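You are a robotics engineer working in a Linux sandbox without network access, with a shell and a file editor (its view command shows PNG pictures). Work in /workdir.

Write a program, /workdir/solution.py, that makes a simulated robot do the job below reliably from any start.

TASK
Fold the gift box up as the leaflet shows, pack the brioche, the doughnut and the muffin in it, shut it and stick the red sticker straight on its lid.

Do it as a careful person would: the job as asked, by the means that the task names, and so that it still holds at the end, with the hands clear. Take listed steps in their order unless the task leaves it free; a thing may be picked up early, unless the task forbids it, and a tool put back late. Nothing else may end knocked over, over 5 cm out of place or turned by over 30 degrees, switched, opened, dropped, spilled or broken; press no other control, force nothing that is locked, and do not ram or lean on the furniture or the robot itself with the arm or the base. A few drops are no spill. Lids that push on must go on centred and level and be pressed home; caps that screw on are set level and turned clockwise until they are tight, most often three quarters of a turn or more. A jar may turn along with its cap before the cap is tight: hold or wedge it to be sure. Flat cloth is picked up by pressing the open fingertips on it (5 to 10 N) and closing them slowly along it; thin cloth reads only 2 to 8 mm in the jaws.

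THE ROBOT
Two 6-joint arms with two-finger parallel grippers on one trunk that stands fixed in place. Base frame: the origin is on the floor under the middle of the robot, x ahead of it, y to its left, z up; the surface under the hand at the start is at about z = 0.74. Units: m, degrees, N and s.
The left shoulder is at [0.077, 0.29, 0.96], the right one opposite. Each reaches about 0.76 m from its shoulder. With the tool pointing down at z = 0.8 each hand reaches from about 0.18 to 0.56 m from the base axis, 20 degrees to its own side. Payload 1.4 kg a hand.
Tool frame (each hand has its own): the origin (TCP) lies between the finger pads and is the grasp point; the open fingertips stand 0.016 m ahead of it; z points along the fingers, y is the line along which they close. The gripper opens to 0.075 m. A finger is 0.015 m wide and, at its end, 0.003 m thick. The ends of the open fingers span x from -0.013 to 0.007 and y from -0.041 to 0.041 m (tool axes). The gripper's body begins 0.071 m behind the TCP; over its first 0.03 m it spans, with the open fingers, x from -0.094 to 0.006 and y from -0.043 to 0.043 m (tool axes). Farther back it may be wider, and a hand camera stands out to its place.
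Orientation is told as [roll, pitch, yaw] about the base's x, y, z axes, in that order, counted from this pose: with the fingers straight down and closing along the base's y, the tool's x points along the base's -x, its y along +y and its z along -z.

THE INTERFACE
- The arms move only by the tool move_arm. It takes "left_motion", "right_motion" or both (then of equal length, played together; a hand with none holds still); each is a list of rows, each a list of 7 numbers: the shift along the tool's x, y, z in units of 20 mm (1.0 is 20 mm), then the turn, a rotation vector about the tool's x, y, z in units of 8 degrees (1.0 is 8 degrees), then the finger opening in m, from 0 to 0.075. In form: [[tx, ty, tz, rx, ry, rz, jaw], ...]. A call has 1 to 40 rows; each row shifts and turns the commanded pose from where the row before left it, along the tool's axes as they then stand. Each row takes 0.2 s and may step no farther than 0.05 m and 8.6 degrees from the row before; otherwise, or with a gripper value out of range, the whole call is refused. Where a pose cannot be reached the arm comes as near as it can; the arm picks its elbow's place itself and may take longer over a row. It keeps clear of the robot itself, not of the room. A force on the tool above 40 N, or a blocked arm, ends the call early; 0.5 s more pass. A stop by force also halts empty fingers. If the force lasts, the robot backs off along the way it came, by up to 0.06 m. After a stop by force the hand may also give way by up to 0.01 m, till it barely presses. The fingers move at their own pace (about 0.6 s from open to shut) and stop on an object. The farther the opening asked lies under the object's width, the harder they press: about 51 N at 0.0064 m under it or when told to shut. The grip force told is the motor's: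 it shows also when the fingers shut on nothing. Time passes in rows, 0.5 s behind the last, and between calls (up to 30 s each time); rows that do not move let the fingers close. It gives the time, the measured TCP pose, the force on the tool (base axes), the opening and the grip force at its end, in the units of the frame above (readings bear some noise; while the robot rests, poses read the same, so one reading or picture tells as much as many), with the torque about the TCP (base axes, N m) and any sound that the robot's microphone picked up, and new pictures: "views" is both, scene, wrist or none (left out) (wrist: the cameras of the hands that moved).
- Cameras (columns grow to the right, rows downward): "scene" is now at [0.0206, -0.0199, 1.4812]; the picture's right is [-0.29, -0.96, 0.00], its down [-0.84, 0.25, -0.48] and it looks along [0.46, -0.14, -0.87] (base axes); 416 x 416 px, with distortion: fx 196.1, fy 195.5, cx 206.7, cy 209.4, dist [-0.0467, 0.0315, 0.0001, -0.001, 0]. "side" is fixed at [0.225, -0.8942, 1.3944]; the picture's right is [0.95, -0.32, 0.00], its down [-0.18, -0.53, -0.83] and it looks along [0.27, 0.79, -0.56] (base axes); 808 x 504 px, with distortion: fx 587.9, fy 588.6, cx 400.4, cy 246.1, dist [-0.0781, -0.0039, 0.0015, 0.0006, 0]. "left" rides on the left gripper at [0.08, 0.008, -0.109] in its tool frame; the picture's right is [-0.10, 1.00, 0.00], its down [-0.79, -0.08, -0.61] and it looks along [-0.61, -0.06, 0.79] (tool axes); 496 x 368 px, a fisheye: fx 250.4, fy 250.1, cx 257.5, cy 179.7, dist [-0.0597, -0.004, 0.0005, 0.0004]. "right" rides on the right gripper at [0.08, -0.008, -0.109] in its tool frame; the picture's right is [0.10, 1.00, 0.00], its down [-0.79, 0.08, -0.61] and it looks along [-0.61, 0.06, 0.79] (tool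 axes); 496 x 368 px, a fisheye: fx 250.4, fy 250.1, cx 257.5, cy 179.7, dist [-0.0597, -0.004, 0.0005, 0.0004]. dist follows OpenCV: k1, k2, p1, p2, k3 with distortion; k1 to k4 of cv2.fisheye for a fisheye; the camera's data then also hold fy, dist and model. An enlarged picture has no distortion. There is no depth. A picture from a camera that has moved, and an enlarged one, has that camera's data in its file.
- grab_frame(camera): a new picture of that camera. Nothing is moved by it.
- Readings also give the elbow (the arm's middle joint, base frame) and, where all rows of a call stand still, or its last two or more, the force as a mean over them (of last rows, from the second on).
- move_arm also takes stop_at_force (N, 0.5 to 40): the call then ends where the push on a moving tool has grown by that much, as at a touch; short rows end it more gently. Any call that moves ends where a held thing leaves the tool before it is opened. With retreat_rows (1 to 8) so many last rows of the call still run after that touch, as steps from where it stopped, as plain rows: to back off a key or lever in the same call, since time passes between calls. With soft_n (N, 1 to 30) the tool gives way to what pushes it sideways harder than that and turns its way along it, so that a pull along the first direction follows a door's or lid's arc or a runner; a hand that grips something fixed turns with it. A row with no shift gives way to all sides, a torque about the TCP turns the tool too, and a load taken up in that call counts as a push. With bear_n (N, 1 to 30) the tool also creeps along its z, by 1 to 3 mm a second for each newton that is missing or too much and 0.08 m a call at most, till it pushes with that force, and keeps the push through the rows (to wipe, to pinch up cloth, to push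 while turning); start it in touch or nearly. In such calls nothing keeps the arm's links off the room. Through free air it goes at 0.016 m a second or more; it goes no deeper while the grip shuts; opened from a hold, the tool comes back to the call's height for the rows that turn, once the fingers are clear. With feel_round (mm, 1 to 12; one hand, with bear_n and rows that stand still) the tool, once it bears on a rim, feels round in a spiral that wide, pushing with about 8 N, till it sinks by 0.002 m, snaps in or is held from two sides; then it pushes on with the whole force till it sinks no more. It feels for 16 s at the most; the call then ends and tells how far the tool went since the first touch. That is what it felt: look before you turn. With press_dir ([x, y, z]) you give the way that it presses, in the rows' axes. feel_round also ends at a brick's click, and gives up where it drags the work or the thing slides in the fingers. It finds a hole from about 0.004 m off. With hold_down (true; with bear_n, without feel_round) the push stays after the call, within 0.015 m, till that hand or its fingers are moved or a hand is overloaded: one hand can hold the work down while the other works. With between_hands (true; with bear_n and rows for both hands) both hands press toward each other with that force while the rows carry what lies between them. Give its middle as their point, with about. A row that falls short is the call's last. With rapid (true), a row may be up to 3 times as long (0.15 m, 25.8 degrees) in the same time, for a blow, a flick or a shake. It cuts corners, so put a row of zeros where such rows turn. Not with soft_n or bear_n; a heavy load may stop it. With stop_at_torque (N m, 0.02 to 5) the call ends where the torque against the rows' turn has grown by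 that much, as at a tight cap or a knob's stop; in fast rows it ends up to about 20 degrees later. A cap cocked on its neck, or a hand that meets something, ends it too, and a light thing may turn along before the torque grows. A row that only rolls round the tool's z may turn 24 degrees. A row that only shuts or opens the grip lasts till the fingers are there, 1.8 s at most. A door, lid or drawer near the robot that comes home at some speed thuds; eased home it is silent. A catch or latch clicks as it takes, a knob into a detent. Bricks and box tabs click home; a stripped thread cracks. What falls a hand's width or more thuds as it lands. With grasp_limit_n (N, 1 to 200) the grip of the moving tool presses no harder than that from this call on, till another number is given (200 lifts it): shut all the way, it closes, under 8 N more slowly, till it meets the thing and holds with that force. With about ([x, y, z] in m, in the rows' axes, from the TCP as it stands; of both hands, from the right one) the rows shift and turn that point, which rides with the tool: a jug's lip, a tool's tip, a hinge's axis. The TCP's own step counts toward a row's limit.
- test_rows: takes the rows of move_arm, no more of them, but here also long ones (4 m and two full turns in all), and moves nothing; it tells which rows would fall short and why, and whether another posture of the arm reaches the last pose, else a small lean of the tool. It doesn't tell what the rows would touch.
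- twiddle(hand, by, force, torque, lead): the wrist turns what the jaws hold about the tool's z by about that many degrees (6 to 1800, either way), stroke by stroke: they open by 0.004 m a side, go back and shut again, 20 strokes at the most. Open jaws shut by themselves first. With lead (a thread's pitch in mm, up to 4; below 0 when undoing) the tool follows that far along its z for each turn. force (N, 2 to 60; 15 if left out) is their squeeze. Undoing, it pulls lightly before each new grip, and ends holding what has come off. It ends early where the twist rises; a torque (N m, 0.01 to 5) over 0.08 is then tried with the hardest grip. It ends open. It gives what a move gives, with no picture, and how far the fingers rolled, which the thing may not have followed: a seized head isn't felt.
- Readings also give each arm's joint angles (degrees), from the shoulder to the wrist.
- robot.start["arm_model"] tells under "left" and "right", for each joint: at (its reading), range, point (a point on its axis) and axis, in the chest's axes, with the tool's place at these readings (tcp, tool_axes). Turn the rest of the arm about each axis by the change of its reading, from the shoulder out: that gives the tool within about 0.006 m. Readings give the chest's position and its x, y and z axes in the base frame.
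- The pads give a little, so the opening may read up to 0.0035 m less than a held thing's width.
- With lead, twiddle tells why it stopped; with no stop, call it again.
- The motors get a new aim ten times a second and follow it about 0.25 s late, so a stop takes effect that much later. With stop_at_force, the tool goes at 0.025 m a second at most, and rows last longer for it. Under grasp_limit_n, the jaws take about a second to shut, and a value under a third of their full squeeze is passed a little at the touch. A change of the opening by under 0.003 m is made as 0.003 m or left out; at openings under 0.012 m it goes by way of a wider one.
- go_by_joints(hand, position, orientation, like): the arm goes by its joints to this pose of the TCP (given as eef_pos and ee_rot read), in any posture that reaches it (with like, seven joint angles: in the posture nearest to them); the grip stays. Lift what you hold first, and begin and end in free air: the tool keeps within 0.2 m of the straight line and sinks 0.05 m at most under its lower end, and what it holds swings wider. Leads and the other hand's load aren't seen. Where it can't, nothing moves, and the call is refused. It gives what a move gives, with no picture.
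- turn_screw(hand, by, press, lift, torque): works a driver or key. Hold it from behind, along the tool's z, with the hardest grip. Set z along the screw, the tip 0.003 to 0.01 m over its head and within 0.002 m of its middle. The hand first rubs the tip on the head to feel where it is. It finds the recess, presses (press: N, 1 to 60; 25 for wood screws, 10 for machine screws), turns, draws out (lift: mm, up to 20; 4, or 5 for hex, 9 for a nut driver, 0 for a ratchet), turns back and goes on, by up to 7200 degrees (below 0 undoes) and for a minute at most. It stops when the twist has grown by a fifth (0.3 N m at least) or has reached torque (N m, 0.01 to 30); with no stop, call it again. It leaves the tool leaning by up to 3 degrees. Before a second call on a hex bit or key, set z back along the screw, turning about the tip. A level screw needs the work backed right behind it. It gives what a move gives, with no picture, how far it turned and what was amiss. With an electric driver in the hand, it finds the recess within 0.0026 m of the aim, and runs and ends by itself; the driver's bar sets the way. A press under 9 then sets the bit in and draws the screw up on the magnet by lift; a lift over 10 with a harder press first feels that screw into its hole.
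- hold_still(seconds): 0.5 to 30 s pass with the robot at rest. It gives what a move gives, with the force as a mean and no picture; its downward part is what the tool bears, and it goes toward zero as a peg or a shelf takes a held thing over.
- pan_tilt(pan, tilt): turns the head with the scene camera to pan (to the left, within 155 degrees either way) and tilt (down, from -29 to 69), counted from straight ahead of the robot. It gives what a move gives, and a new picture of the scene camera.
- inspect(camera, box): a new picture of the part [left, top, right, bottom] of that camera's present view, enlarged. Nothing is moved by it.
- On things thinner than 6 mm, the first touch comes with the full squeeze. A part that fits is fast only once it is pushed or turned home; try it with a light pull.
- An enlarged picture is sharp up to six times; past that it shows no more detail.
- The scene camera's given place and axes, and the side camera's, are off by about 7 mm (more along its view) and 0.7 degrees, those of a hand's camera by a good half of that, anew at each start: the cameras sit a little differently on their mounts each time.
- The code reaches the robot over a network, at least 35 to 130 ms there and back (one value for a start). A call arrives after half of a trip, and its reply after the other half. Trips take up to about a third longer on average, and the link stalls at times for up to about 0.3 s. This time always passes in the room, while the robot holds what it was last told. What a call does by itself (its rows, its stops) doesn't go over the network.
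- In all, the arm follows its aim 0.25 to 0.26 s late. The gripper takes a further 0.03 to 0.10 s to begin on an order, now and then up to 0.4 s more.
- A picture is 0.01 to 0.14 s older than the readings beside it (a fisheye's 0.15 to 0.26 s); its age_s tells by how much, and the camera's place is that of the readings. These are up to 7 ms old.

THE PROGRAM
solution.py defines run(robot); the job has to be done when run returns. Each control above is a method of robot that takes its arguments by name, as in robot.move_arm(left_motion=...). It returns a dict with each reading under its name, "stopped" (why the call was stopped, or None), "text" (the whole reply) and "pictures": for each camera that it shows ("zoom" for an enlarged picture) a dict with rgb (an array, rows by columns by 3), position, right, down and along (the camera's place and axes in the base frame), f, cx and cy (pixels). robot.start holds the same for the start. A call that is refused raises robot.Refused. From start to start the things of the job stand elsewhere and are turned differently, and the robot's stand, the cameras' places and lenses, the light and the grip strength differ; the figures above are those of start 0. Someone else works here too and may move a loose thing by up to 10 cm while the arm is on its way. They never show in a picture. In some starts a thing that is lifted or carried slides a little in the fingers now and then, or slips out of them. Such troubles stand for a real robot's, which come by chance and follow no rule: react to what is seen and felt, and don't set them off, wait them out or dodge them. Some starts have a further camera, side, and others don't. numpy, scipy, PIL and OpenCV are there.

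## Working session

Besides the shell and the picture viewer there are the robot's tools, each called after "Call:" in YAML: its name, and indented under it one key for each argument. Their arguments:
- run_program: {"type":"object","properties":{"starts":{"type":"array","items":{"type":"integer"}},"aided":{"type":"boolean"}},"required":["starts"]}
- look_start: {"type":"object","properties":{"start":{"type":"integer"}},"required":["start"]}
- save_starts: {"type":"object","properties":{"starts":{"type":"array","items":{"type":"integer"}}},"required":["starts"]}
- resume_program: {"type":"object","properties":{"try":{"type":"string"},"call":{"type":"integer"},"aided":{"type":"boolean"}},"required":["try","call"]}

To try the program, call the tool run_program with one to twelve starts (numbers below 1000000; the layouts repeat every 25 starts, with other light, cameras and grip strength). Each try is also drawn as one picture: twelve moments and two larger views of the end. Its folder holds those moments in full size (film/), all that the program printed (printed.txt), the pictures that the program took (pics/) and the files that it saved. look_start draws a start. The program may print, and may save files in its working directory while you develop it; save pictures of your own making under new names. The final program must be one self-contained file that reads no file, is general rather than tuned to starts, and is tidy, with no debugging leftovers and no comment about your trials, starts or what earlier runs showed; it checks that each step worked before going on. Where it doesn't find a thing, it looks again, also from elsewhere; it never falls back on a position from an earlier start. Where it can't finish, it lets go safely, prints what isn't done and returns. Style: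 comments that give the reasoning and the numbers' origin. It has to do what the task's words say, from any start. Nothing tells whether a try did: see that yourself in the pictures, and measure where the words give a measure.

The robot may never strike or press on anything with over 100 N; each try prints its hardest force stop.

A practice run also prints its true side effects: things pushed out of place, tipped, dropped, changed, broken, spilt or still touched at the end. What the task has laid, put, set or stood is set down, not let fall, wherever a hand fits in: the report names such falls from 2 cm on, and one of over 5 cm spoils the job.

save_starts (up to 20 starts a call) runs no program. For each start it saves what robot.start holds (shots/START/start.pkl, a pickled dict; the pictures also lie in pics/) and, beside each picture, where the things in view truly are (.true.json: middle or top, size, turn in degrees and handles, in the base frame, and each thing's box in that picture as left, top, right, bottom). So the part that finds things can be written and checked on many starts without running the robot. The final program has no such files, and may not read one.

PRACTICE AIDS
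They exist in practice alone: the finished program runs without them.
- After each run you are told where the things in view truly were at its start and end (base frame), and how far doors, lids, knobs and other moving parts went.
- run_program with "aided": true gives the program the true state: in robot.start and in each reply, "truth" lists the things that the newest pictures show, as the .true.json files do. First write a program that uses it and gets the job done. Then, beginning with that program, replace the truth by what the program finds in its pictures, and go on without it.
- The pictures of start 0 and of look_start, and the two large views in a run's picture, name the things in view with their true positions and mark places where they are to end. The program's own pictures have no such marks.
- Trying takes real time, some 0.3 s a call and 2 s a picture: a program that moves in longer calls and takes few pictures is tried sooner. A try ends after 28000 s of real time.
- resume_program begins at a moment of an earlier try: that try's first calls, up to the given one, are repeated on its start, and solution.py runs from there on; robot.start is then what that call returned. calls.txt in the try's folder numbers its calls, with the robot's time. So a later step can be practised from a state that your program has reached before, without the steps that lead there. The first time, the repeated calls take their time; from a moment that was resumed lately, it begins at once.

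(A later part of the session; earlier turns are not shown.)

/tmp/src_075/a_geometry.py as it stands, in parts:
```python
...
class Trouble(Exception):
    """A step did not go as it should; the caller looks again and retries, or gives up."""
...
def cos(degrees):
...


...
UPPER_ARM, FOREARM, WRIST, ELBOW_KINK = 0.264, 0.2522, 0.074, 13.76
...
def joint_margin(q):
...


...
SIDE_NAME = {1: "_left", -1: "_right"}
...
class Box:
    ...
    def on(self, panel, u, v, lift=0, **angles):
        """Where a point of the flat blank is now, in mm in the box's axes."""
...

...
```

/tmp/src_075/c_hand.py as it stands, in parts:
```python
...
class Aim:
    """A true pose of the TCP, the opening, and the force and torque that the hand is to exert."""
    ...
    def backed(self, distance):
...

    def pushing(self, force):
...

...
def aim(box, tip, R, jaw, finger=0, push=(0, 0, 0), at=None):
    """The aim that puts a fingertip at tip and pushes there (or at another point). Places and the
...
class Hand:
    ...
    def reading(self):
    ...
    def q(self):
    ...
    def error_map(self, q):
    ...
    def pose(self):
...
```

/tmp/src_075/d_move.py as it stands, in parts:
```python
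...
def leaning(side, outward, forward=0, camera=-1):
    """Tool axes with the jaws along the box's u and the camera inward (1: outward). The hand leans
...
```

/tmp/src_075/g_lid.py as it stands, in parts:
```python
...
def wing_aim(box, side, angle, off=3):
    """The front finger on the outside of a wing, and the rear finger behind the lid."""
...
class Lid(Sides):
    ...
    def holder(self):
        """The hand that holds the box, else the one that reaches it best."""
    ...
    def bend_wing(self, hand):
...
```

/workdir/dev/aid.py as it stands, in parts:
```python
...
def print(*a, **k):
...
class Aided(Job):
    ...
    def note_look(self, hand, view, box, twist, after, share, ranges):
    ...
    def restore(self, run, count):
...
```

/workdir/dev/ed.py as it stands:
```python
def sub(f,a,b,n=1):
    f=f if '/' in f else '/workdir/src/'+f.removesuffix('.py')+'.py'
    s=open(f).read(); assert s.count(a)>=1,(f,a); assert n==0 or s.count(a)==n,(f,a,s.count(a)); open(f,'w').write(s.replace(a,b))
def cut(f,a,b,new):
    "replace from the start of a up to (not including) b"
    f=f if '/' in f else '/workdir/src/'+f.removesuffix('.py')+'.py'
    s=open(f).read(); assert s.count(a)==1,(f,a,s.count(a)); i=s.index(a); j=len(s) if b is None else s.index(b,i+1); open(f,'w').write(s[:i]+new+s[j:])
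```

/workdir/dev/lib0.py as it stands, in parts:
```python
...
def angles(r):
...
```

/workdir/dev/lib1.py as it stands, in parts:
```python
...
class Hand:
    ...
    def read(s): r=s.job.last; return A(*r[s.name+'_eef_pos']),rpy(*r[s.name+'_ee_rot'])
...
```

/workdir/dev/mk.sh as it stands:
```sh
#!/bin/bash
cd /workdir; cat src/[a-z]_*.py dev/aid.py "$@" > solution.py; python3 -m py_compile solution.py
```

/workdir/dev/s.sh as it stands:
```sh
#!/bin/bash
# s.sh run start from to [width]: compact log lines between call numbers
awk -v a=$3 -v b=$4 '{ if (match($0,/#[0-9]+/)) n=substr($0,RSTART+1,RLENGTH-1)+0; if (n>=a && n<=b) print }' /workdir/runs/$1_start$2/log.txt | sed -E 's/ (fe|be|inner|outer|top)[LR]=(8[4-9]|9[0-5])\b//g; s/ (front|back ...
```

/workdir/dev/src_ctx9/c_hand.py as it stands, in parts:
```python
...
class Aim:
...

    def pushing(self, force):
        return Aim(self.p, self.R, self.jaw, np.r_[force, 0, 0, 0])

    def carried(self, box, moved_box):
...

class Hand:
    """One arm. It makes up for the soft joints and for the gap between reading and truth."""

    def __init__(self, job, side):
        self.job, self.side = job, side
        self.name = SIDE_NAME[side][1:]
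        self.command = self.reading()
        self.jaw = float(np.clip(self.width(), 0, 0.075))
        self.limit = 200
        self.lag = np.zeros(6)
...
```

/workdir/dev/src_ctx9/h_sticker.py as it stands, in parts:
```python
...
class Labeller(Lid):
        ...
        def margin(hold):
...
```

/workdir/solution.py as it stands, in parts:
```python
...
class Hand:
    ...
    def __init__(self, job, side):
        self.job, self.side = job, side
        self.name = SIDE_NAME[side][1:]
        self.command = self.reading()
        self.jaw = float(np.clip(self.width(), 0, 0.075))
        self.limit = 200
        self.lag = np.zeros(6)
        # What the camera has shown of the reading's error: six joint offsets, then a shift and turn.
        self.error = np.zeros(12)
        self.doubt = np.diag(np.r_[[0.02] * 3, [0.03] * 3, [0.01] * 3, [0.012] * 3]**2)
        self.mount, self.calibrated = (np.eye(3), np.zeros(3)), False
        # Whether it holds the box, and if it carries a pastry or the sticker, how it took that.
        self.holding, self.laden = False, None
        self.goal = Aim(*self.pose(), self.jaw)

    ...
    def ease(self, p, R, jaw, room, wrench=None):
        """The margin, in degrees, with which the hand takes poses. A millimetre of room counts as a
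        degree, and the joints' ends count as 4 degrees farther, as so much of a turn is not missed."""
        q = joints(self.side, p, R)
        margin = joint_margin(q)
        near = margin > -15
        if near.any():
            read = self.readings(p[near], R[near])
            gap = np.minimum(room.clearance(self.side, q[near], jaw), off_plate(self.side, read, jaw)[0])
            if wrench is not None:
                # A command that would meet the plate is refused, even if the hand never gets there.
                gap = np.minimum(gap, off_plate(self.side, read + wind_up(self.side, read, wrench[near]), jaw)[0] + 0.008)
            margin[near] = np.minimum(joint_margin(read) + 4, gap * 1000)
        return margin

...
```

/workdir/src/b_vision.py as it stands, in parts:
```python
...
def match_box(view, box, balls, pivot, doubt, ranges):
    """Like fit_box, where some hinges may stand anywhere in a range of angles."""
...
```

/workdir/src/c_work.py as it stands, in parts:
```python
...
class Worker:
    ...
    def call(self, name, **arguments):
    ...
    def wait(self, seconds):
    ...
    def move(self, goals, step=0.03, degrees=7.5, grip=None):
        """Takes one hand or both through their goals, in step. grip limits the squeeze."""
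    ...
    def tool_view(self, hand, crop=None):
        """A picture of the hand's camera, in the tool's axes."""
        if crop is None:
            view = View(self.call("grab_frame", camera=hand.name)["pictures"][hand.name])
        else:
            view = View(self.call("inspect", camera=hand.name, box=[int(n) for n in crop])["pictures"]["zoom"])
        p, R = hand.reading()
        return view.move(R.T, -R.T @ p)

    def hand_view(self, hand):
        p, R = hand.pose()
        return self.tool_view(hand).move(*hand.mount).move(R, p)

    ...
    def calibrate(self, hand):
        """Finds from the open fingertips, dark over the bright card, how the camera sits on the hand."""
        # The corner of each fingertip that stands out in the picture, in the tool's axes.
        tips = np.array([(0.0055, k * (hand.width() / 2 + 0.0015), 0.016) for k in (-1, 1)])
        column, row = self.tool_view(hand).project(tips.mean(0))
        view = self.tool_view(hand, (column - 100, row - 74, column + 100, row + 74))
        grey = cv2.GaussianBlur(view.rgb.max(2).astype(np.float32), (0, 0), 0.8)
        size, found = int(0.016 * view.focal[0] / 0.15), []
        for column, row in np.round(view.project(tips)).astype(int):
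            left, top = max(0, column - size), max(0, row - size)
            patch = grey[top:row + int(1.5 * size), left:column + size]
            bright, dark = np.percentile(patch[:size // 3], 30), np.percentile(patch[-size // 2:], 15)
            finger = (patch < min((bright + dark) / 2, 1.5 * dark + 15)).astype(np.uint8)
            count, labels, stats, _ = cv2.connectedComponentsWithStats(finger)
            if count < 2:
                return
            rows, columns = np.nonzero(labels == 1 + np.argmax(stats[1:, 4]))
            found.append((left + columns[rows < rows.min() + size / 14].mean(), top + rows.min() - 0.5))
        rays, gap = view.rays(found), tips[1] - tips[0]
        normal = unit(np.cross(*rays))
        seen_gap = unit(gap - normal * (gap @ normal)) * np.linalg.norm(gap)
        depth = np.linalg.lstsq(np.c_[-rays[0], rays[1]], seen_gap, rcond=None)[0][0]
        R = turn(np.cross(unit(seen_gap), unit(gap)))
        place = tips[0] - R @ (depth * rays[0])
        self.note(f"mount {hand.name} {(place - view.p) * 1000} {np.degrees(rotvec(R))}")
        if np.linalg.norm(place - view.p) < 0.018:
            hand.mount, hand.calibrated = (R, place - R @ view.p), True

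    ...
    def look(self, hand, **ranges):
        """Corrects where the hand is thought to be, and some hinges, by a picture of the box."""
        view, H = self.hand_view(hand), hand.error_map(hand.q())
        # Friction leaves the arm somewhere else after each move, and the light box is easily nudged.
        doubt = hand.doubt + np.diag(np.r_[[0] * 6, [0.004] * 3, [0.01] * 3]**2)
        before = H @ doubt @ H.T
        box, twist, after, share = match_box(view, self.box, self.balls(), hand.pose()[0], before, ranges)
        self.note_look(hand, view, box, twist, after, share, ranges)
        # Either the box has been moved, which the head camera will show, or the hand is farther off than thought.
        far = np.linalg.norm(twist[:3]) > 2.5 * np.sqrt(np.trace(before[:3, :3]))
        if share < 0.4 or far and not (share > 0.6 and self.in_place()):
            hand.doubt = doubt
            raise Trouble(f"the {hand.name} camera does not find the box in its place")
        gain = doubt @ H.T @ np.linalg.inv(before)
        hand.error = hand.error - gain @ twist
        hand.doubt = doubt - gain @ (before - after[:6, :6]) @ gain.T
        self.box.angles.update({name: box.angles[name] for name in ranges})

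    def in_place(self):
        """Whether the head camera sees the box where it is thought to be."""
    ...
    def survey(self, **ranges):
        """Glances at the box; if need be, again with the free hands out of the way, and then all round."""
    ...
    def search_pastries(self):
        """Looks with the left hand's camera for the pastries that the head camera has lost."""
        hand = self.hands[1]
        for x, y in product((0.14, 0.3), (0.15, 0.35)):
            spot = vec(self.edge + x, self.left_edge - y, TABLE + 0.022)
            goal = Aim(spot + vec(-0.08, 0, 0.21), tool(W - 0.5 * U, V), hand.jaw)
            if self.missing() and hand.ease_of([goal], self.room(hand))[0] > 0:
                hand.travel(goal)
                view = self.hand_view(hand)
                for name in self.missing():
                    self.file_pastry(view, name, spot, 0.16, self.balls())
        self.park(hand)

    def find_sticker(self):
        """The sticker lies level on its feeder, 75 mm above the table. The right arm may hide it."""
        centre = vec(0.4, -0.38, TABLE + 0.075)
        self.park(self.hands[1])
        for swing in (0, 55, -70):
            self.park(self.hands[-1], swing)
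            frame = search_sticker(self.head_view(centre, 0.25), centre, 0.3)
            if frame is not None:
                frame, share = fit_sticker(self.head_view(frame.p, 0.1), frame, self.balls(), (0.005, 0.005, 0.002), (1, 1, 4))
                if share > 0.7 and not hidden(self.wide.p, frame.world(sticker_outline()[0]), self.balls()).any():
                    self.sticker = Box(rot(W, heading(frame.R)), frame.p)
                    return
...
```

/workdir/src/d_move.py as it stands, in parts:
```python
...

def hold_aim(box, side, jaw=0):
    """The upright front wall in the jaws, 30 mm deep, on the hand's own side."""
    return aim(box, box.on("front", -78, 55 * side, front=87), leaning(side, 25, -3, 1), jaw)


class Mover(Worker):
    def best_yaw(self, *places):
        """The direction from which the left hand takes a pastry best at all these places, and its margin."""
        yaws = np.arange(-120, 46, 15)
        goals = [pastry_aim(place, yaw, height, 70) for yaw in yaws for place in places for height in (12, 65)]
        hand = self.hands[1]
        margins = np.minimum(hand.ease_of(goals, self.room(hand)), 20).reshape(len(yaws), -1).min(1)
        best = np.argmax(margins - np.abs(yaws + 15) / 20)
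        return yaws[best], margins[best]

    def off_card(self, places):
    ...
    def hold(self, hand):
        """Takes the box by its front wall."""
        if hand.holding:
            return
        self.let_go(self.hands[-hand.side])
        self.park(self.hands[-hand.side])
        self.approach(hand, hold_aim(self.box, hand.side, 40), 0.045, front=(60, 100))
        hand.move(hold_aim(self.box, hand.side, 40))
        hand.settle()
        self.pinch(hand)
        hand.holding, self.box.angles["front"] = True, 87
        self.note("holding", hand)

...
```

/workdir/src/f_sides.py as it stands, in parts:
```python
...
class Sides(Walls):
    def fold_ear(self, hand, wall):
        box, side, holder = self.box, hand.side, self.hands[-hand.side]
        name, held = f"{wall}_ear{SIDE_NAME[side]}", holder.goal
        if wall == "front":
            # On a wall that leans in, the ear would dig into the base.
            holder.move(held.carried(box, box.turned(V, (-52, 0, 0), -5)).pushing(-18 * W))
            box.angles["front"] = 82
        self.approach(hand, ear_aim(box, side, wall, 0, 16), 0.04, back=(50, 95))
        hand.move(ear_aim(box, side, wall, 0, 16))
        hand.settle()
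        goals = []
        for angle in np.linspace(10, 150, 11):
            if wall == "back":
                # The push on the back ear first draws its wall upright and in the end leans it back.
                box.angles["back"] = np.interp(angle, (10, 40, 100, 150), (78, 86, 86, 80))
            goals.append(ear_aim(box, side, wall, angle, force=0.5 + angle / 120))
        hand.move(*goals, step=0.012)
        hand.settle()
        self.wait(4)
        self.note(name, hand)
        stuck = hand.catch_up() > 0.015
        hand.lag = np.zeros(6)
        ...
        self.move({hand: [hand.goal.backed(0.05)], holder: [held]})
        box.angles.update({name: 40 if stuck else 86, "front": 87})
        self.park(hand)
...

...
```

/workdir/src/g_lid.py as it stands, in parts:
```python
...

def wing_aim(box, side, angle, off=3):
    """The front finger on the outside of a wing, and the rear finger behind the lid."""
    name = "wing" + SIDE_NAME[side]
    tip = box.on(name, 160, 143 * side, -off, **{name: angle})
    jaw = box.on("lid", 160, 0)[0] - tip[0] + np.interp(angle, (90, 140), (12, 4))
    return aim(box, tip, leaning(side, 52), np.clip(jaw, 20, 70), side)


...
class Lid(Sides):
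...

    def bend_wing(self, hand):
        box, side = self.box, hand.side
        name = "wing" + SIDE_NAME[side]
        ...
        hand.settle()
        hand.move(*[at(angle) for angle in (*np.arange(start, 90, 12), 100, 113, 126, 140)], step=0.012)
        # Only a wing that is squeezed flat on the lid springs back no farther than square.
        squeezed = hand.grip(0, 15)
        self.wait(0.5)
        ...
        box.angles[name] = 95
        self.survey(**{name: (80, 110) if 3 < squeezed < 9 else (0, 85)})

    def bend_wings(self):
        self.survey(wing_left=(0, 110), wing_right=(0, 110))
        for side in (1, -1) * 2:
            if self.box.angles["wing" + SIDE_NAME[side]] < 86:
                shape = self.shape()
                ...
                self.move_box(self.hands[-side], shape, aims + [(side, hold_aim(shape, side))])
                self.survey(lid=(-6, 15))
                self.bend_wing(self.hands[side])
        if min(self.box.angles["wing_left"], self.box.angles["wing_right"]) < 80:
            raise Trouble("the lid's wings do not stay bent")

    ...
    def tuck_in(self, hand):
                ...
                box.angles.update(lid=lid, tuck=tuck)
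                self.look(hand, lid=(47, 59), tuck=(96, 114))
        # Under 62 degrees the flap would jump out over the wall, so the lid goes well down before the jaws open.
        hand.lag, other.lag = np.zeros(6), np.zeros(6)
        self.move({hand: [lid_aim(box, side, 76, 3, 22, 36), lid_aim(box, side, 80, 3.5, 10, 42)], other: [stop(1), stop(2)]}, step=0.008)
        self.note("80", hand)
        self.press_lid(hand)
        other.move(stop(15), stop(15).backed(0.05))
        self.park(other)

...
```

View /workdir/dev/m.png

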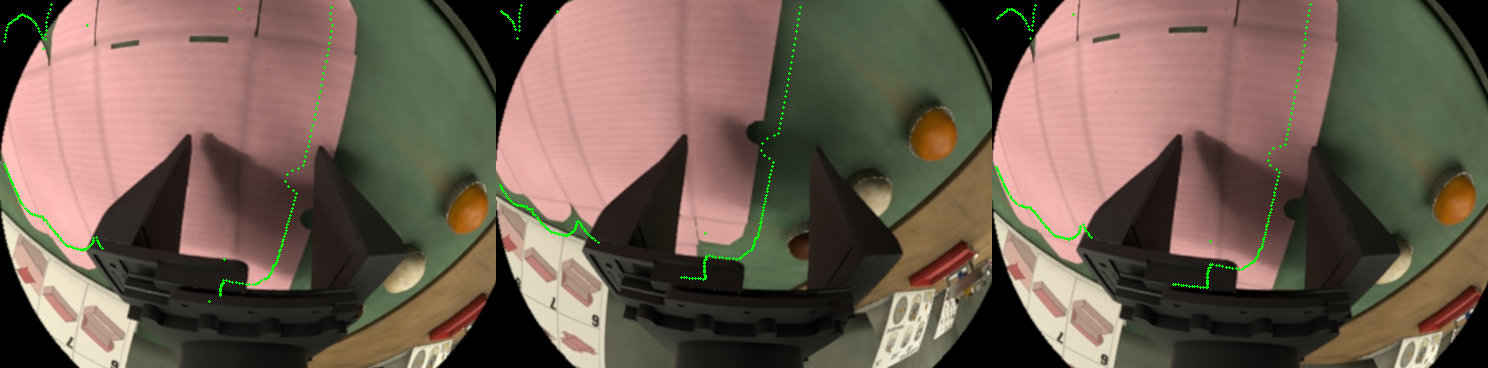

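```bash
cd /workdir && cat > dev/x1.py <<'E'
def experiment(j, L, R):
    j.restore('075_start5', 120); j.state = j.robot.start
    print(j.state['text'][:900])
    for k in range(4):
        r = j.call('grab_frame', camera='right')
        print([x for x in r.keys()][:30] if k == 0 else '')
        print('clock', r.get('clock'), r.get('right_eef_pos'), r.get('right_joint angles'), r['pictures']['right']['position'] )
        cv2.imwrite(f'g{k}.png', r['pictures']['right']['rgb'][..., ::-1])
        j.wait(0.5); print(j.state['right_eef_pos'], j.state['right_joint angles'])
E
dev/mk.sh dev/x1.py
```

```text
(no output)
```

Call:
resume_program:
  try: "075_start5"
  call: 123
  aided: true

```text
start 5: the program ran to its end; ended at 192 s after 8 calls; force stops 0; side effects: none; picture: runs/083_start5/film.png
truly, at the start (base frame, m): gift box middle [0.292, -0.029, 0.741], turned -114.0 degrees; brioche middle [0.245, 0.295, 0.757]; gift box inside top [0.296, -0.03, 0.742], turned -114.0 degrees; doughnut middle [0.336, 0.296, 0.758]; muffin middle [0.425, 0.292, 0.758]; red sticker middle [0.399, -0.402, 0.815], turned -66.0 degrees; label feeder middle [0.443, -0.383, 0.777], turned -66.0 degrees; gift box left front ear middle [0.275, 0.127, 0.741], turned to -0.0 degrees (shut 90.0, open 0.0); cocoa bun packet middle [0.305, -0.64, 0.819], turned -90.0 degrees; gift box left wall top middle [0.362, 0.131, 0.741], turned to 0.0 degrees (shut 90.0, open 0.0); gift box left inner wall middle [0.374, 0.158, 0.741], turned to 0.0 degrees (shut 90.0, open 0.0); gift box left outer wall middle [0.35, 0.103, 0.741], turned to 0.0 degrees (shut 90.0, open 0.0); sugared bun packet middle [0.395, -0.64, 0.819], turned -85.0 degrees; gift box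 right inner wall middle [0.211, -0.216, 0.741], turned to 0.0 degrees (shut 90.0, open 0.0); gift box left back ear middle [0.419, 0.065, 0.741], turned to 0.0 degrees (shut 90.0, open 0.0); gift box right lid wing middle [0.388, -0.21, 0.741], turned to 0.0 degrees (shut 90.0, open 0.0)
truly, at the end (base frame, m): gift box middle [0.371, 0.073, 0.741], turned -157.0 degrees; brioche middle [0.245, 0.295, 0.757]; gift box inside top [0.373, 0.07, 0.742], turned -157.0 degrees; doughnut middle [0.336, 0.296, 0.758]; muffin middle [0.425, 0.292, 0.758]; red sticker middle [0.399, -0.402, 0.815], turned -66.0 degrees; gift box front wall middle [0.34, 0.146, 0.744], turned to 6.7 degrees (shut 90.0, open 0.0); gift box right front ear middle [0.215, 0.091, 0.744], turned to 0.0 degrees (shut 90.0, open 0.0); gift box right outer wall middle [0.239, 0.016, 0.741], turned to 0.0 degrees (shut 90.0, open 0.0); gift box back wall middle [0.403, 0.0, 0.741], turned to -0.1 degrees (shut 90.0, open 0.0); gift box right wall top middle [0.211, 0.004, 0.741], turned to 0.0 degrees (shut 90.0, open 0.0); gift box left front ear middle [0.465, 0.199, 0.744], turned to 0.0 degrees (shut 90.0, open 0.0); gift box right back ear middle [0.278, -0.053, 0.741], turned to 0.1 degrees (shut 90.0, open 0.0); gift box right inner wall middle [0.184, -0.008, 0.741], turned to 0.0 degrees (shut 90.0, open 0.0); gift box left outer wall middle [0.503, 0.131, 0.741], turned to 0.0 degrees (shut 90.0, open 0.0); gift box left wall top middle [0.531, 0.143, 0.741], turned to -0.0 degrees (shut 90.0, open 0.0)
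truly, parts that move: gift box left front ear turns from 90 (shut) to 0 (open) degrees: -0 at the start, -0 to -0 on the way, 0 at the end; gift box left wall top turns from 90 (shut) to 0 (open) degrees: 0 at the start, 0 to 0 on the way, -0 at the end; gift box left inner wall turns from 90 (shut) to 0 (open) degrees: 0 at the start, 0 to 0 on the way, 0 at the end; gift box left outer wall turns from 90 (shut) to 0 (open) degrees: 0 at the start, 0 to 0 on the way, 0 at the end; gift box right inner wall turns from 90 (shut) to 0 (open) degrees: 0 at the start, 0 to 0 on the way, 0 at the end; gift box left back ear turns from 90 (shut) to 0 (open) degrees: 0 at the start, 0 to 0 on the way, 0 at the end; gift box right lid wing turns from 90 (shut) to 0 (open) degrees: 0 at the start, 0 to 0 on the way, 0 at the end; gift box right back ear turns from 90 (shut) to 0 (open) degrees: 0 at the start, 0 to 0.1 on the way, 0.1 at the end
```

```bash
cd /workdir && cat runs/083_start5/log.txt | cut -c1-400
```

```text
clock: 187.6
left_eef_pos: [0.2919, 0.4189, 0.9791]
left_ee_rot: [1.6, -18.2, -1.5]
left_contact_force: [0.7, 0.3, 1.3]
left_ft_torque: [0.01, 0.0, 0.0]
left_gripper_width: 0.0
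left_grasp_force: 0.0
left_joint angles: [-27.4, -9.6, 0.0, 113.0, 59.8, 82.7, -27.5]
left_elbow: [0.039, 0.2891, 1.2199]
right_eef_pos: [0.3015, 0.152, 0.7889]
right_ee_rot: [3.8, -3.2, 26.0]
right_contact_force: [-1.4, -1.8, -0.3]
right_ft_torque: [-0.02, 0.0, 0.04]
right_gripper_width: 0.0732
right_grasp_force: 0.0
right_joint angles: [58.8, 76.7, 0.0, 24.8, 73.8, 88.5, 32.7]
right_elbow: [0.204, -0.0629, 1.021]
right joints allow a turn about the tool's z of: [80.0, 0.0]
chest position: [-0.0, 0.0003, 0.9602]
chest axes: [[1.0, 0.0, 0.0], [0.0, 1.0, 0.0], [0.0, 0.0, 1.0]]
head pan, tilt: [-0.1, 64.0]
['stopped', 'text', 'taken', 'truth', 'pictures']
clock None None None [0.2 0.1 0.9]
[0.3027, 0.1546, 0.7916] [58.8, 76.7, 0.0, 24.2, 73.7, 88.5, 32.7]

clock None None None [0.2 0.1 0.9]
[0.3027, 0.1547, 0.7917] [58.8, 76.7, 0.0, 24.2, 73.7, 88.5, 32.7]

clock None None None [0.2 0.1 0.9]
[0.3027, 0.1547, 0.7917] [58.8, 76.7, 0.0, 24.2, 73.7, 88.5, 32.7]

clock None None None [0.2 0.1 0.9]
[0.3028, 0.1548, 0.7918] [58.8, 76.7, 0.0, 24.2, 73.7, 88.5, 32.7]
== END #128 192s real 6s front=7
```

```bash
cd /workdir && python3 -c "
import cv2,numpy as np
ims=[cv2.imread(f'runs/083_start5/g{k}.png') for k in range(3)]
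cv2.imwrite('dev/m.png',np.hstack(ims))
for im in ims:
    row=im[100].astype(int); m=(row[:,2]-row[:,1]>25); print(np.nonzero(m)[0].max())
"
```

```text
347
319
319
```

```bash
cd /workdir && grep -n "STEP" runs/075_start11/log.txt | cut -c1-100 | tail -8; dev/s.sh 075 11 530 700 170 | head -70
```

```text
55:== #203 304s real 475s STEP 3 build the side walls try 0
123:== #407 606s real 1142s STEP 4 pack the pastries try 0
136:== #495 715s real 1302s STEP 5 bend the lid's wings try 0
152:== #579 837s real 1558s STEP 5 bend the lid's wings try 1
160:== #613 888s real 1677s STEP 6 shut the lid try 0
166:== #639 924s real 1739s STEP 6 shut the lid try 1
186:== #693 1002s real 1877s STEP 6 shut the lid try 2
203:== #726 1051s real 1971s STEP 6 shut the lid try 3
532 holding err[0 1 -5] w=1.0 F[1 0 0] box[-1 0 3] -1 t2
534 carried [ 400.2 -116.5] -14 err[-1 0 -6] w=1.0 F[-2 0 1] box[-3 -3 2] -1 t1
543 squeezed err[3 -3 -2] w=4.8 F[1 -2 0] box[0 1 2] -1 t1 wingR=172
546 station [ 397.4 -118.3] -15 cost 0.1 free 0.1 
555 holding err[-2 -2 -2] w=1.4 F[-1 0 2] box[-4 0 2] -2 t2 wingR=95
559 carried [ 397.4 -118.3] -15 err[-2 -1 -2] w=1.4 F[-1 0 3] box[-4 1 3] -1 t2 wingR=95
569 squeezed err[3 2 2] w=0.0 F[1 0 0] box[-1 -1 4] 0 t3 lid=4 wingL=15 wingR=95
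Trying to bend the lid's wings: the lid's wings do not stay bent.
 at bend_wings:2155 wingL=13 wingR=95
== #579 837s real 1558s STEP 5 bend the lid's wings try 1
580 station [ 391.5 -114.1] -14 cost 0.1 free 0.1 
587 holding err[1 1 0] w=1.4 F[0 0 0] box[0 0 3] -1 t3 wingL=13 wingR=95
597 squeezed err[3 1 0] w=0.0 F[1 1 0] box[-1 -1 4] -1 t3 lid=3 wingL=20 wingR=95
#598 !! ['the right forearm leant on something, up to 5 N']
600 station [ 386.5 -110.2] -13 cost 0.1 free 0.1 
610 squeezed err[4 2 -3] w=4.1 F[1 1 1] box[-1 -1 3] -1 t2 wingL=172 wingR=95
#613 survey share 0.93 sd [0.6 0.4 3.2] moved [0 -2 0] off[-3 5] 0.5 wingL=90(96)
== #613 888s real 1677s STEP 6 shut the lid try 0
614 station [390. -80.] -15 cost 8.8 free 8.8 
616 carried [390. -80.] -15 err[1 0 1] w=1.4 F[1 -1 -1] box[7 -1 4] -2 t2 wingL=96 wingR=95
632 bent err[0 -1 0] w=1.0 F[-1 0 7] box[0 -1 3] -0 t3 lid=4 tuck=83 wingL=96 wingR=95
Trying to shut the lid: the left hand cannot reach.
 at travel:857 < approach:1205 < tuck_in:2182 < shut:2237 tuck=47 wingL=96 wingR=95
== #639 924s real 1739s STEP 6 shut the lid try 1
640 station [390. -80.] -15 cost 8.3 free 8.3 
647 holding err[-1 1 -6] w=1.0 F[0 0 -1] box[-2 -1 2] -1 t1 tuck=47 wingL=96 wingR=95
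651 carried [390. -80.] -15 err[-1 1 -7] w=1.0 F[0 0 5] box[-2 0 2] -1 t1 tuck=47 wingL=96 wingR=95
#658 look left share 0.86 d [-15 5 -8] [1 0 1] sd [0.6 0.6 0.7] 
672 48 err[-2 -1 0] w=50.0 F[-2 -1 1] box[0 0 1] -0 lid=50 tuck=58 wingL=96 wingR=95
673 50 76 err[0 1 1] w=44.2 F[-2 -1 2] box[6 0 1] -2 lid=53 tuck=62 wingL=96 wingR=95
674 51 92 err[-1 0 -1] w=38.4 F[-2 1 2] box[9 -1 1] -2 lid=57 tuck=71 wingL=96 wingR=95
675 52 103 err[-1 0 1] w=35.7 F[-3 -1 2] box[12 -1 1] -2 lid=58 tuck=78 wingL=96 wingR=95
676 53 108 err[-1 0 -2] w=35.7 F[-4 1 2] box[13 -1 1] -2 lid=60 tuck=85 wingL=96 wingR=95
#677 look right share 0.90 d [-8 9 -1] [-1 0 2] sd [2.8 3.6 1.9] lid=65(60) tuck=82(85)
678 57 108 err[-3 4 -3] w=35.7 F[-3 1 2] box[14 -1 1] -1 lid=62 tuck=99 wingL=96 wingR=95
679 61 108 err[-1 2 0] w=35.7 F[-4 0 2] box[16 -2 1] -0 lid=64 tuck=99 wingL=96 wingR=95
680 65 108 err[-1 1 3] w=35.7 F[-4 1 3] box[17 -3 1] -0 lid=66 tuck=98 wingL=96 wingR=95
681 70 106 err[-1 1 0] w=35.7 F[-5 1 3] box[17 -3 1] 1 lid=73 tuck=94 wingL=96 wingR=95
682 80 err[-5 -5 -8] w=41.8 F[0 0 2] box[17 -6 1] 5 lid=85 tuck=54 wingL=96 wingR=95
684 90 err[-4 -5 0] w=60.5 F[1 0 8] box[15 -6 1] 5 lid=88 tuck=46 wingL=96 wingR=95
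Trying to shut the lid: the left hand cannot reach.
 at joints_for:780 < rows_to:812 < move:1026 < move:821 < tuck_in:2208 < shut:2237 lid=54 tuck=46 wingL=96 wingR=95
#692 !! ['stopped in row 3 (left hand): the arm was blocked (hand on something outside); the commanded pose is now the measured one']
== #693 1002s real 1877s STEP 6 shut the lid try 2
#696 look left share 1.00 d [13 -6 7] [0 0 0] sd [0.9 1. 1.8] 
```

```bash
cd /workdir && cp -r src /tmp/src_082 && cat > /tmp/e.py <<'E'
exec(open('/workdir/dev/ed.py').read())
# rest before a hand's picture
sub('c_work','''        """A picture of the hand's camera, in the tool's axes."""
        if crop is None:
''','''        """A picture of the hand's camera, in the tool's axes."""
        if crop is None:
''')
sub('c_work','''    def hand_view(self, hand):
        p, R = hand.pose()
''','''    def come_to_rest(self, hand):
        """A hand's picture is a quarter of a second older than the readings, so the hand has to stand still."""
        for _ in range(4):
            before = hand.reading()[0]
            self.wait(0.5)
            if np.linalg.norm(hand.reading()[0] - before) < 0.002:
                return

    def hand_view(self, hand):
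        self.come_to_rest(hand)
        p, R = hand.pose()
''')
sub('c_work','''        # The corner of each fingertip that stands out in the picture, in the tool's axes.
''','''        self.come_to_rest(hand)
        # The corner of each fingertip that stands out in the picture, in the tool's axes.
''')
cut('c_work','''        # Friction leaves the arm somewhere else after each move''','''        gain = doubt @ H.T''','''        view = self.hand_view(hand)
        H, balls = hand.error_map(hand.q()), self.balls()
        # Friction leaves the arm somewhere else after each move, and the light box is easily nudged.
        # If the picture does not fit that, earlier ones may have misled, so all is doubted anew.
        for extra in (0, 1):
            doubt = hand.doubt + np.diag(np.r_[[0] * 6, [0.004] * 3, [0.01] * 3]**2) + extra * FIRST_DOUBT
            before = H @ doubt @ H.T
            box, twist, after, share = match_box(view, self.box, balls, hand.pose()[0], before, ranges)
            self.note_look(hand, view, box, twist, after, share, ranges)
            # Either the box has been moved, which the head camera will show, or the hand is farther off than thought.
            far = extra or np.linalg.norm(twist[:3]) > 2.5 * np.sqrt(np.trace(before[:3, :3]))
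            if share > 0.6 and self.in_place() if far else share > 0.4:
                break
        else:
            raise Trouble(f"the {hand.name} camera does not find the box in its place")
''')
sub('c_work','''        view, H = self.hand_view(hand), hand.error_map(hand.q())
''','')
sub('c_hand','''        self.doubt = np.diag(np.r_[[0.02] * 3, [0.03] * 3, [0.01] * 3, [0.012] * 3]**2)
''','''        self.doubt = FIRST_DOUBT
''')
sub('c_hand','''class Hand:
''','''# The variances of a hand's error, for the few millimetres and degrees that the robot's data tell of.
FIRST_DOUBT = np.diag(np.r_[[0.02] * 3, [0.03] * 3, [0.01] * 3, [0.012] * 3]**2)


class Hand:
''')
sub('c_hand','''            margin[near] = np.minimum(joint_margin(read) + 4, gap * 1000)
''','''            # The last degrees of the elbow give hardly any more reach.
            spare = UPPER_ARM * FOREARM / (UPPER_ARM + FOREARM) * (1 - cos(read[:, 2] - ELBOW_KINK))
            margin[near] = np.minimum(joint_margin(read) + 4, 1000 * np.minimum(gap, spare + 0.002))
''')
sub('c_hand','''    def pushing(self, force):
        return Aim(self.p, self.R, self.jaw, np.r_[force, 0, 0, 0])
''','''    def pushing(self, force, lever=np.zeros(3)):
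        return Aim(self.p, self.R, self.jaw, np.r_[force, np.cross(lever, force)])
''')
# holder
cut('d_move','def hold_aim(','''

class Mover''','''def held_front(box):
    """The front wall is held a little open, which leaves room for its ears, until a side wall has locked it square."""
    return 90 if max(box.angles["outer_left"], box.angles["outer_right"]) > 76 else 87


def hold_aim(box, side, jaw=0):
    """The upright front wall in the jaws, 30 mm deep, on the hand's own side."""
    front = held_front(box)
    return aim(box, box.on("front", -78, 55 * side, front=front), leaning(side, 25, front - 90, 1), jaw)
''')
sub('d_move','''hand.holding, self.box.angles["front"] = True, 87''','''hand.holding, self.box.angles["front"] = True, held_front(self.box)''')
sub('f_sides','''        if wall == "front":
            # On a wall''','''        if wall == "front" and not self.locked:
            # On a wall''')
sub('f_sides','''"front": 87})''','''"front": held_front(box)})''')
# wings
sub('g_lid','''def wing_aim(box, side, angle, off=3):
    """The front finger on the outside of a wing, and the rear finger behind the lid."""
    name = "wing" + SIDE_NAME[side]
    tip = box.on(name, 160, 143 * side, -off, **{name: angle})
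    jaw = box.on("lid", 160, 0)[0] - tip[0] + np.interp(angle, (90, 140), (12, 4))
    return aim(box, tip, leaning(side, 52), np.clip(jaw, 20, 70), side)
''','''def wing_aim(box, side, angle, off=3, ahead=0):
    """The front finger on the outside of a wing, and the rear finger behind the lid, which may give way ahead."""
    name = "wing" + SIDE_NAME[side]
    tip = box.on(name, 160, 143 * side, -off, **{name: angle}) - ahead * U
    jaw = box.on("lid", 160, 0)[0] - tip[0] + np.interp(angle, (90, 140), (12, 4))
    return aim(box, tip, leaning(side, 52), np.clip(jaw, 20, 70), side)
''')
sub('g_lid','''    def bend_wing(self, hand):
''','''    def bend_wing(self, hand, ahead):
        """Folds a wing flat on the lid. Returns the opening at which the jaws stopped."""
''')
sub('g_lid','''        hand.move(*[at(angle) for angle in (*np.arange(start, 90, 12), 100, 113, 126, 140)], step=0.012)
''','''        hand.move(*[at(angle, 3, ahead) for angle in (*np.arange(start, 90, 12), 100, 113, 126, 140)], step=0.012)
''')
sub('g_lid','''        self.survey(**{name: (80, 110) if 3 < squeezed < 9 else (0, 85)})
''','''        self.survey(**{name: (80, 110) if 3 < squeezed < 9 else (0, 85)})
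        return squeezed
''')
sub('g_lid','''        for side in (1, -1) * 2:
            if self.box.angles["wing"''','''        ahead = {1: 5, -1: 5}
        for side in (1, -1) * 3:
            if self.box.angles["wing"''')
sub('g_lid','''                self.survey(lid=(-6, 15))
                self.bend_wing(self.hands[side])
''','''                holder = self.hands[-side]
                holder.move(holder.goal.pushing(-6 * W, self.box.p - holder.goal.p))
                self.survey(lid=(-6, 15))
                # Empty jaws have stayed behind the lid.
                ahead[side] += 7 if self.bend_wing(self.hands[side], ahead[side]) < 0.7 else -6
                holder.move(holder.goal.backed(0))
''')
# shut: give up early
sub('g_lid','''                self.look(hand, lid=(47, 59), tuck=(96, 114))
''','''                self.look(hand, lid=(47, 59), tuck=(96, 114))
                if box.angles["tuck"] < 88:
                    # A lid that went on down now would keep too little spring for another try.
                    hand.move(at(45, 60), at(30, 45, 10), step=0.012)
                    box.angles.update(lid=30, tuck=48)
                    raise Trouble("the tuck flap does not pass inside")
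''')
E
python3 /tmp/e.py && sed -n '/def look/,/def in_place/p' src/c_work.py; cat dev/fakeall.sh; grep -h "look.*tuck=" runs/07[0-9]_start*/log.txt | cut -c1-140 | head -20
```

```text
    def look(self, hand, **ranges):
        """Corrects where the hand is thought to be, and some hinges, by a picture of the box."""
        view = self.hand_view(hand)
        H, balls = hand.error_map(hand.q()), self.balls()
        # Friction leaves the arm somewhere else after each move, and the light box is easily nudged.
        # If the picture does not fit that, earlier ones may have misled, so all is doubted anew.
        for extra in (0, 1):
            doubt = hand.doubt + np.diag(np.r_[[0] * 6, [0.004] * 3, [0.01] * 3]**2) + extra * FIRST_DOUBT
            before = H @ doubt @ H.T
            box, twist, after, share = match_box(view, self.box, balls, hand.pose()[0], before, ranges)
            self.note_look(hand, view, box, twist, after, share, ranges)
            # Either the box has been moved, which the head camera will show, or the hand is farther off than thought.
            far = extra or np.linalg.norm(twist[:3]) > 2.5 * np.sqrt(np.trace(before[:3, :3]))
            if share > 0.6 and self.in_place() if far else share > 0.4:
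                break
        else:
            raise Trouble(f"the {hand.name} camera does not find the box in its place")
        gain = doubt @ H.T @ np.linalg.inv(before)
        hand.error = hand.error - gain @ twist
        hand.doubt = doubt - gain @ (before - after[:6, :6]) @ gain.T
        self.box.angles.update({name: box.angles[name] for name in ranges})

    def in_place(self):
#!/bin/bash
cd /workdir; export OMP_NUM_THREADS=1 OPENBLAS_NUM_THREADS=1
python3 dev/fake.py ${1:-0 1 2 3 4 5 6 7 8 9 10 11 12} > dev/f1.txt 2>&1 &
python3 dev/fake.py ${2:-13 14 15 16 17 18 19 20 21 22 23 24} > dev/f2.txt 2>&1; wait
cat dev/f1.txt dev/f2.txt | tr '\n' ' ' | sed 's/####/\n/g; s/Done\.//g; s/pastry moves/pm/g; s/  */ /g; s/bad {}//g' | tr -d "'" | cut -c1-330
#534   look right share 0.74 d [-5 3 0] [0 0 0] sd [2.6 4.5 2.4] lid=58(67) tuck=94(96)
#677   look right share 0.90 d [-8 9 -1] [-1 0 2] sd [2.8 3.6 1.9] lid=65(60) tuck=82(85)
#702   look right share 0.95 d [10 -2 -3] [0 -1 -1] sd [2.6 3.  2.2] lid=56(54) tuck=44(46)
#712   look right share 0.46 d [-3 2 2] [0 0 0] sd [2.5 4.1 2.5] lid=55(70) tuck=109(51)
#596   look right share 0.70 d [-9 -2 2] [-1 1 1] sd [1.9 3.7 1.7] lid=56(54) tuck=105(109)
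#617   look right share 0.54 d [5 7 -3] [0 0 0] sd [3.  3.6 3.3] lid=15(91) tuck=69(89)
#630   look right share 0.76 d [5 -1 5] [0 0 -1] sd [2.5 4.5 2.2] lid=49(91) tuck=98(89)
#706   look left share 0.55 d [1 -1 2] [0 0 0] sd [2.5 2.9 2.9] lid=26(91) tuck=88(88)
#719   look left share 0.62 d [0 2 1] [0 0 0] sd [1.7 3.8 1.7] lid=54(91) tuck=102(88)
   at look:1190 < approach:1206 < place_sticker:2311 < label:2372 front=89 back=91 lid=92 tuck=88 feL=90 beL=90 innerL=94 outerL=90 topL=85 
```

```bash
cd /workdir && dev/s.sh 075 17 596 660 150 | head -40; sed -n '/^def match_box/,/^def search_box/p' src/b_vision.py
```

```text
#596 look right share 0.70 d [-9 -2 2] [-1 1 1] sd [1.9 3.7 1.7] lid=56(54) tuck=105(109)
597 57 108 err[1 0 -1] w=35.5 F[-3 -2 2] box[5 4 1] -2 front=88 lid=57 tuck=122 innerL=102 topL=77 wingL=95 wingR=94
598 61 108 err[4 2 2] w=35.5 F[-3 1 2] box[3 4 1] -2 front=88 lid=55 tuck=126 innerL=102 topL=77 wingL=95 wingR=94
599 65 108 err[4 3 2] w=35.7 F[-2 1 2] box[2 4 1] -2 front=88 lid=58 tuck=127 innerL=102 topL=77 wingL=95 wingR=94
600 70 106 err[3 3 5] w=35.7 F[-2 0 2] box[1 4 1] -1 front=88 lid=62 tuck=127 innerL=102 topL=77 wingL=95 wingR=94
601 80 err[-2 2 1] w=42.6 F[0 1 1] box[-2 4 1] 0 front=88 lid=77 tuck=100 innerL=102 topL=77 wingL=95 wingR=94
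603 90 err[-5 -2 -1] w=60.4 F[1 0 5] box[-8 1 1] 2 front=88 lid=91 tuck=89 innerL=102 topL=77 wingL=95 wingR=94
#608 survey share 0.77 sd [0.5 0.4 2.9] moved [-10 0 0] off[7 -6] 0.3 lid=32(91)
Trying to shut the lid: the lid does not stay shut.
 at shut:2244 front=88 lid=91 tuck=89 innerL=102 topL=77 wingL=95 wingR=94
== #610 935s real 1681s STEP 6 shut the lid try 1
#611 survey share 0.80 sd [0.5 0.3 2.6] moved [0 0 0] off[7 -6] 0.3 lid=27(91) tuck=76(89)
#613 look left share 0.52 d [0 0 0] [0 0 0] sd [1.4 1.8 2.1] 
#617 look right share 0.54 d [5 7 -3] [0 0 0] sd [3. 3.6 3.3] lid=15(91) tuck=69(89)
625 48 err[0 1 0] w=42.4 F[0 0 0] box[0 0 1] -0 front=88 lid=91 tuck=89 innerL=102 topL=77 wingL=95 wingR=94
626 50 76 err[0 1 1] w=45.4 F[1 1 0] box[-2 0 1] -0 front=88 lid=91 tuck=89 innerL=102 topL=77 wingL=95 wingR=94
627 51 92 err[2 1 4] w=38.4 F[0 1 1] box[-2 0 1] -0 front=88 lid=91 tuck=89 innerL=102 topL=77 wingL=95 wingR=94
628 52 103 err[3 1 1] w=35.3 F[-1 0 0] box[-2 0 1] 1 front=88 lid=91 tuck=89 innerL=102 topL=77 wingL=95 wingR=94
629 53 108 err[3 0 0] w=35.3 F[-1 1 0] box[-2 0 1] 1 front=88 lid=91 tuck=89 innerL=102 topL=77 wingL=95 wingR=94
#630 look right share 0.76 d [5 -1 5] [0 0 -1] sd [2.5 4.5 2.2] lid=49(91) tuck=98(89)
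631 57 108 err[0 -1 -3] w=35.3 F[1 1 0] box[-2 0 1] 1 front=88 lid=91 tuck=89 innerL=102 topL=77 wingL=95 wingR=94
632 61 108 err[0 -1 0] w=35.3 F[0 1 1] box[-2 0 1] 1 front=88 lid=91 tuck=89 innerL=102 topL=77 wingL=95 wingR=94
633 65 108 err[0 0 1] w=35.3 F[1 2 -2] box[-2 0 1] 1 front=88 lid=91 tuck=89 innerL=102 topL=77 wingL=95 wingR=94
634 70 106 err[0 -1 -1] w=35.3 F[1 0 1] box[-2 0 1] 1 front=88 lid=91 tuck=89 innerL=102 topL=77 wingL=95 wingR=94
635 80 err[-8 -5 -5] w=42.2 F[0 -2 1] box[-20 4 1] 9 front=88 lid=91 tuck=89 innerL=102 topL=77 wingL=95 wingR=94
637 90 err[-8 -6 4] w=59.5 F[1 0 10] box[-33 4 2] 11 t1 front=88 lid=91 tuck=89 innerL=102 topL=77 wingL=95 wingR=94
#642 survey share 0.92 sd [0.4 0.4 2.6] moved [-38 6 0] off[7 -6] 0.3 lid=99(91)
== #642 985s real 1746s STEP 7 stick the sticker on try 0
644 stuck [0. 0. 0.] -0.0 0.00 
646 hold (-1, 0) 
646 station [378. -20.] 7 cost 5.3 free 5.3 
646 spots [[22.0, 97.0], [20.0, -95.0]] 12 
659 slid err[4 2 4] w=0.0 F[-3 2 4] box[0 -4 1] 0 front=88 lid=91 tuck=89 innerL=102 topL=77 wingL=95 wingR=94
def match_box(view, box, balls, pivot, doubt, ranges):
    """Like fit_box, where some hinges may stand anywhere in a range of angles."""
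    spreads = {name: 10 if name in ranges else 0.5 if name == "base" else 2 for name in HINGES}
    best = fit_box(view, box, balls, pivot, doubt, spreads)
    # If that fails, the fit starts anew from far out along each main axis of the doubt.
    scale = vec(1, 1, 1, 0.15, 0.15, 0.15)
    values, axes = np.linalg.eigh(doubt * np.outer(scale, scale))
    for start in [np.zeros(6)] + [k * np.sqrt(values[n]) * axes[:, n] / scale for n in (5, 4, 3) for k in (2, -2)]:
        if best[3] < 0.5:
            fit = fit_box(view, box, balls, pivot, doubt, spreads, start, (0.03, 0.02, 0.012, 0.007, 0.004, 0.0025))
            best = max(best, fit, key=lambda fit: fit[3])
    scanned = best[0]
    for name, (low, high) in ranges.items():
        scanned = scan_hinge(view, scanned, balls, name, low, high)
    if any(abs(scanned.angles[name] - best[0].angles[name]) > 4 for name in ranges):
        box = box.folded({name: scanned.angles[name] for name in ranges})
        return fit_box(view, box, balls, pivot, doubt, spreads, best[1])
    return best


def search_box(view, shapes, balls, turns, half):
```

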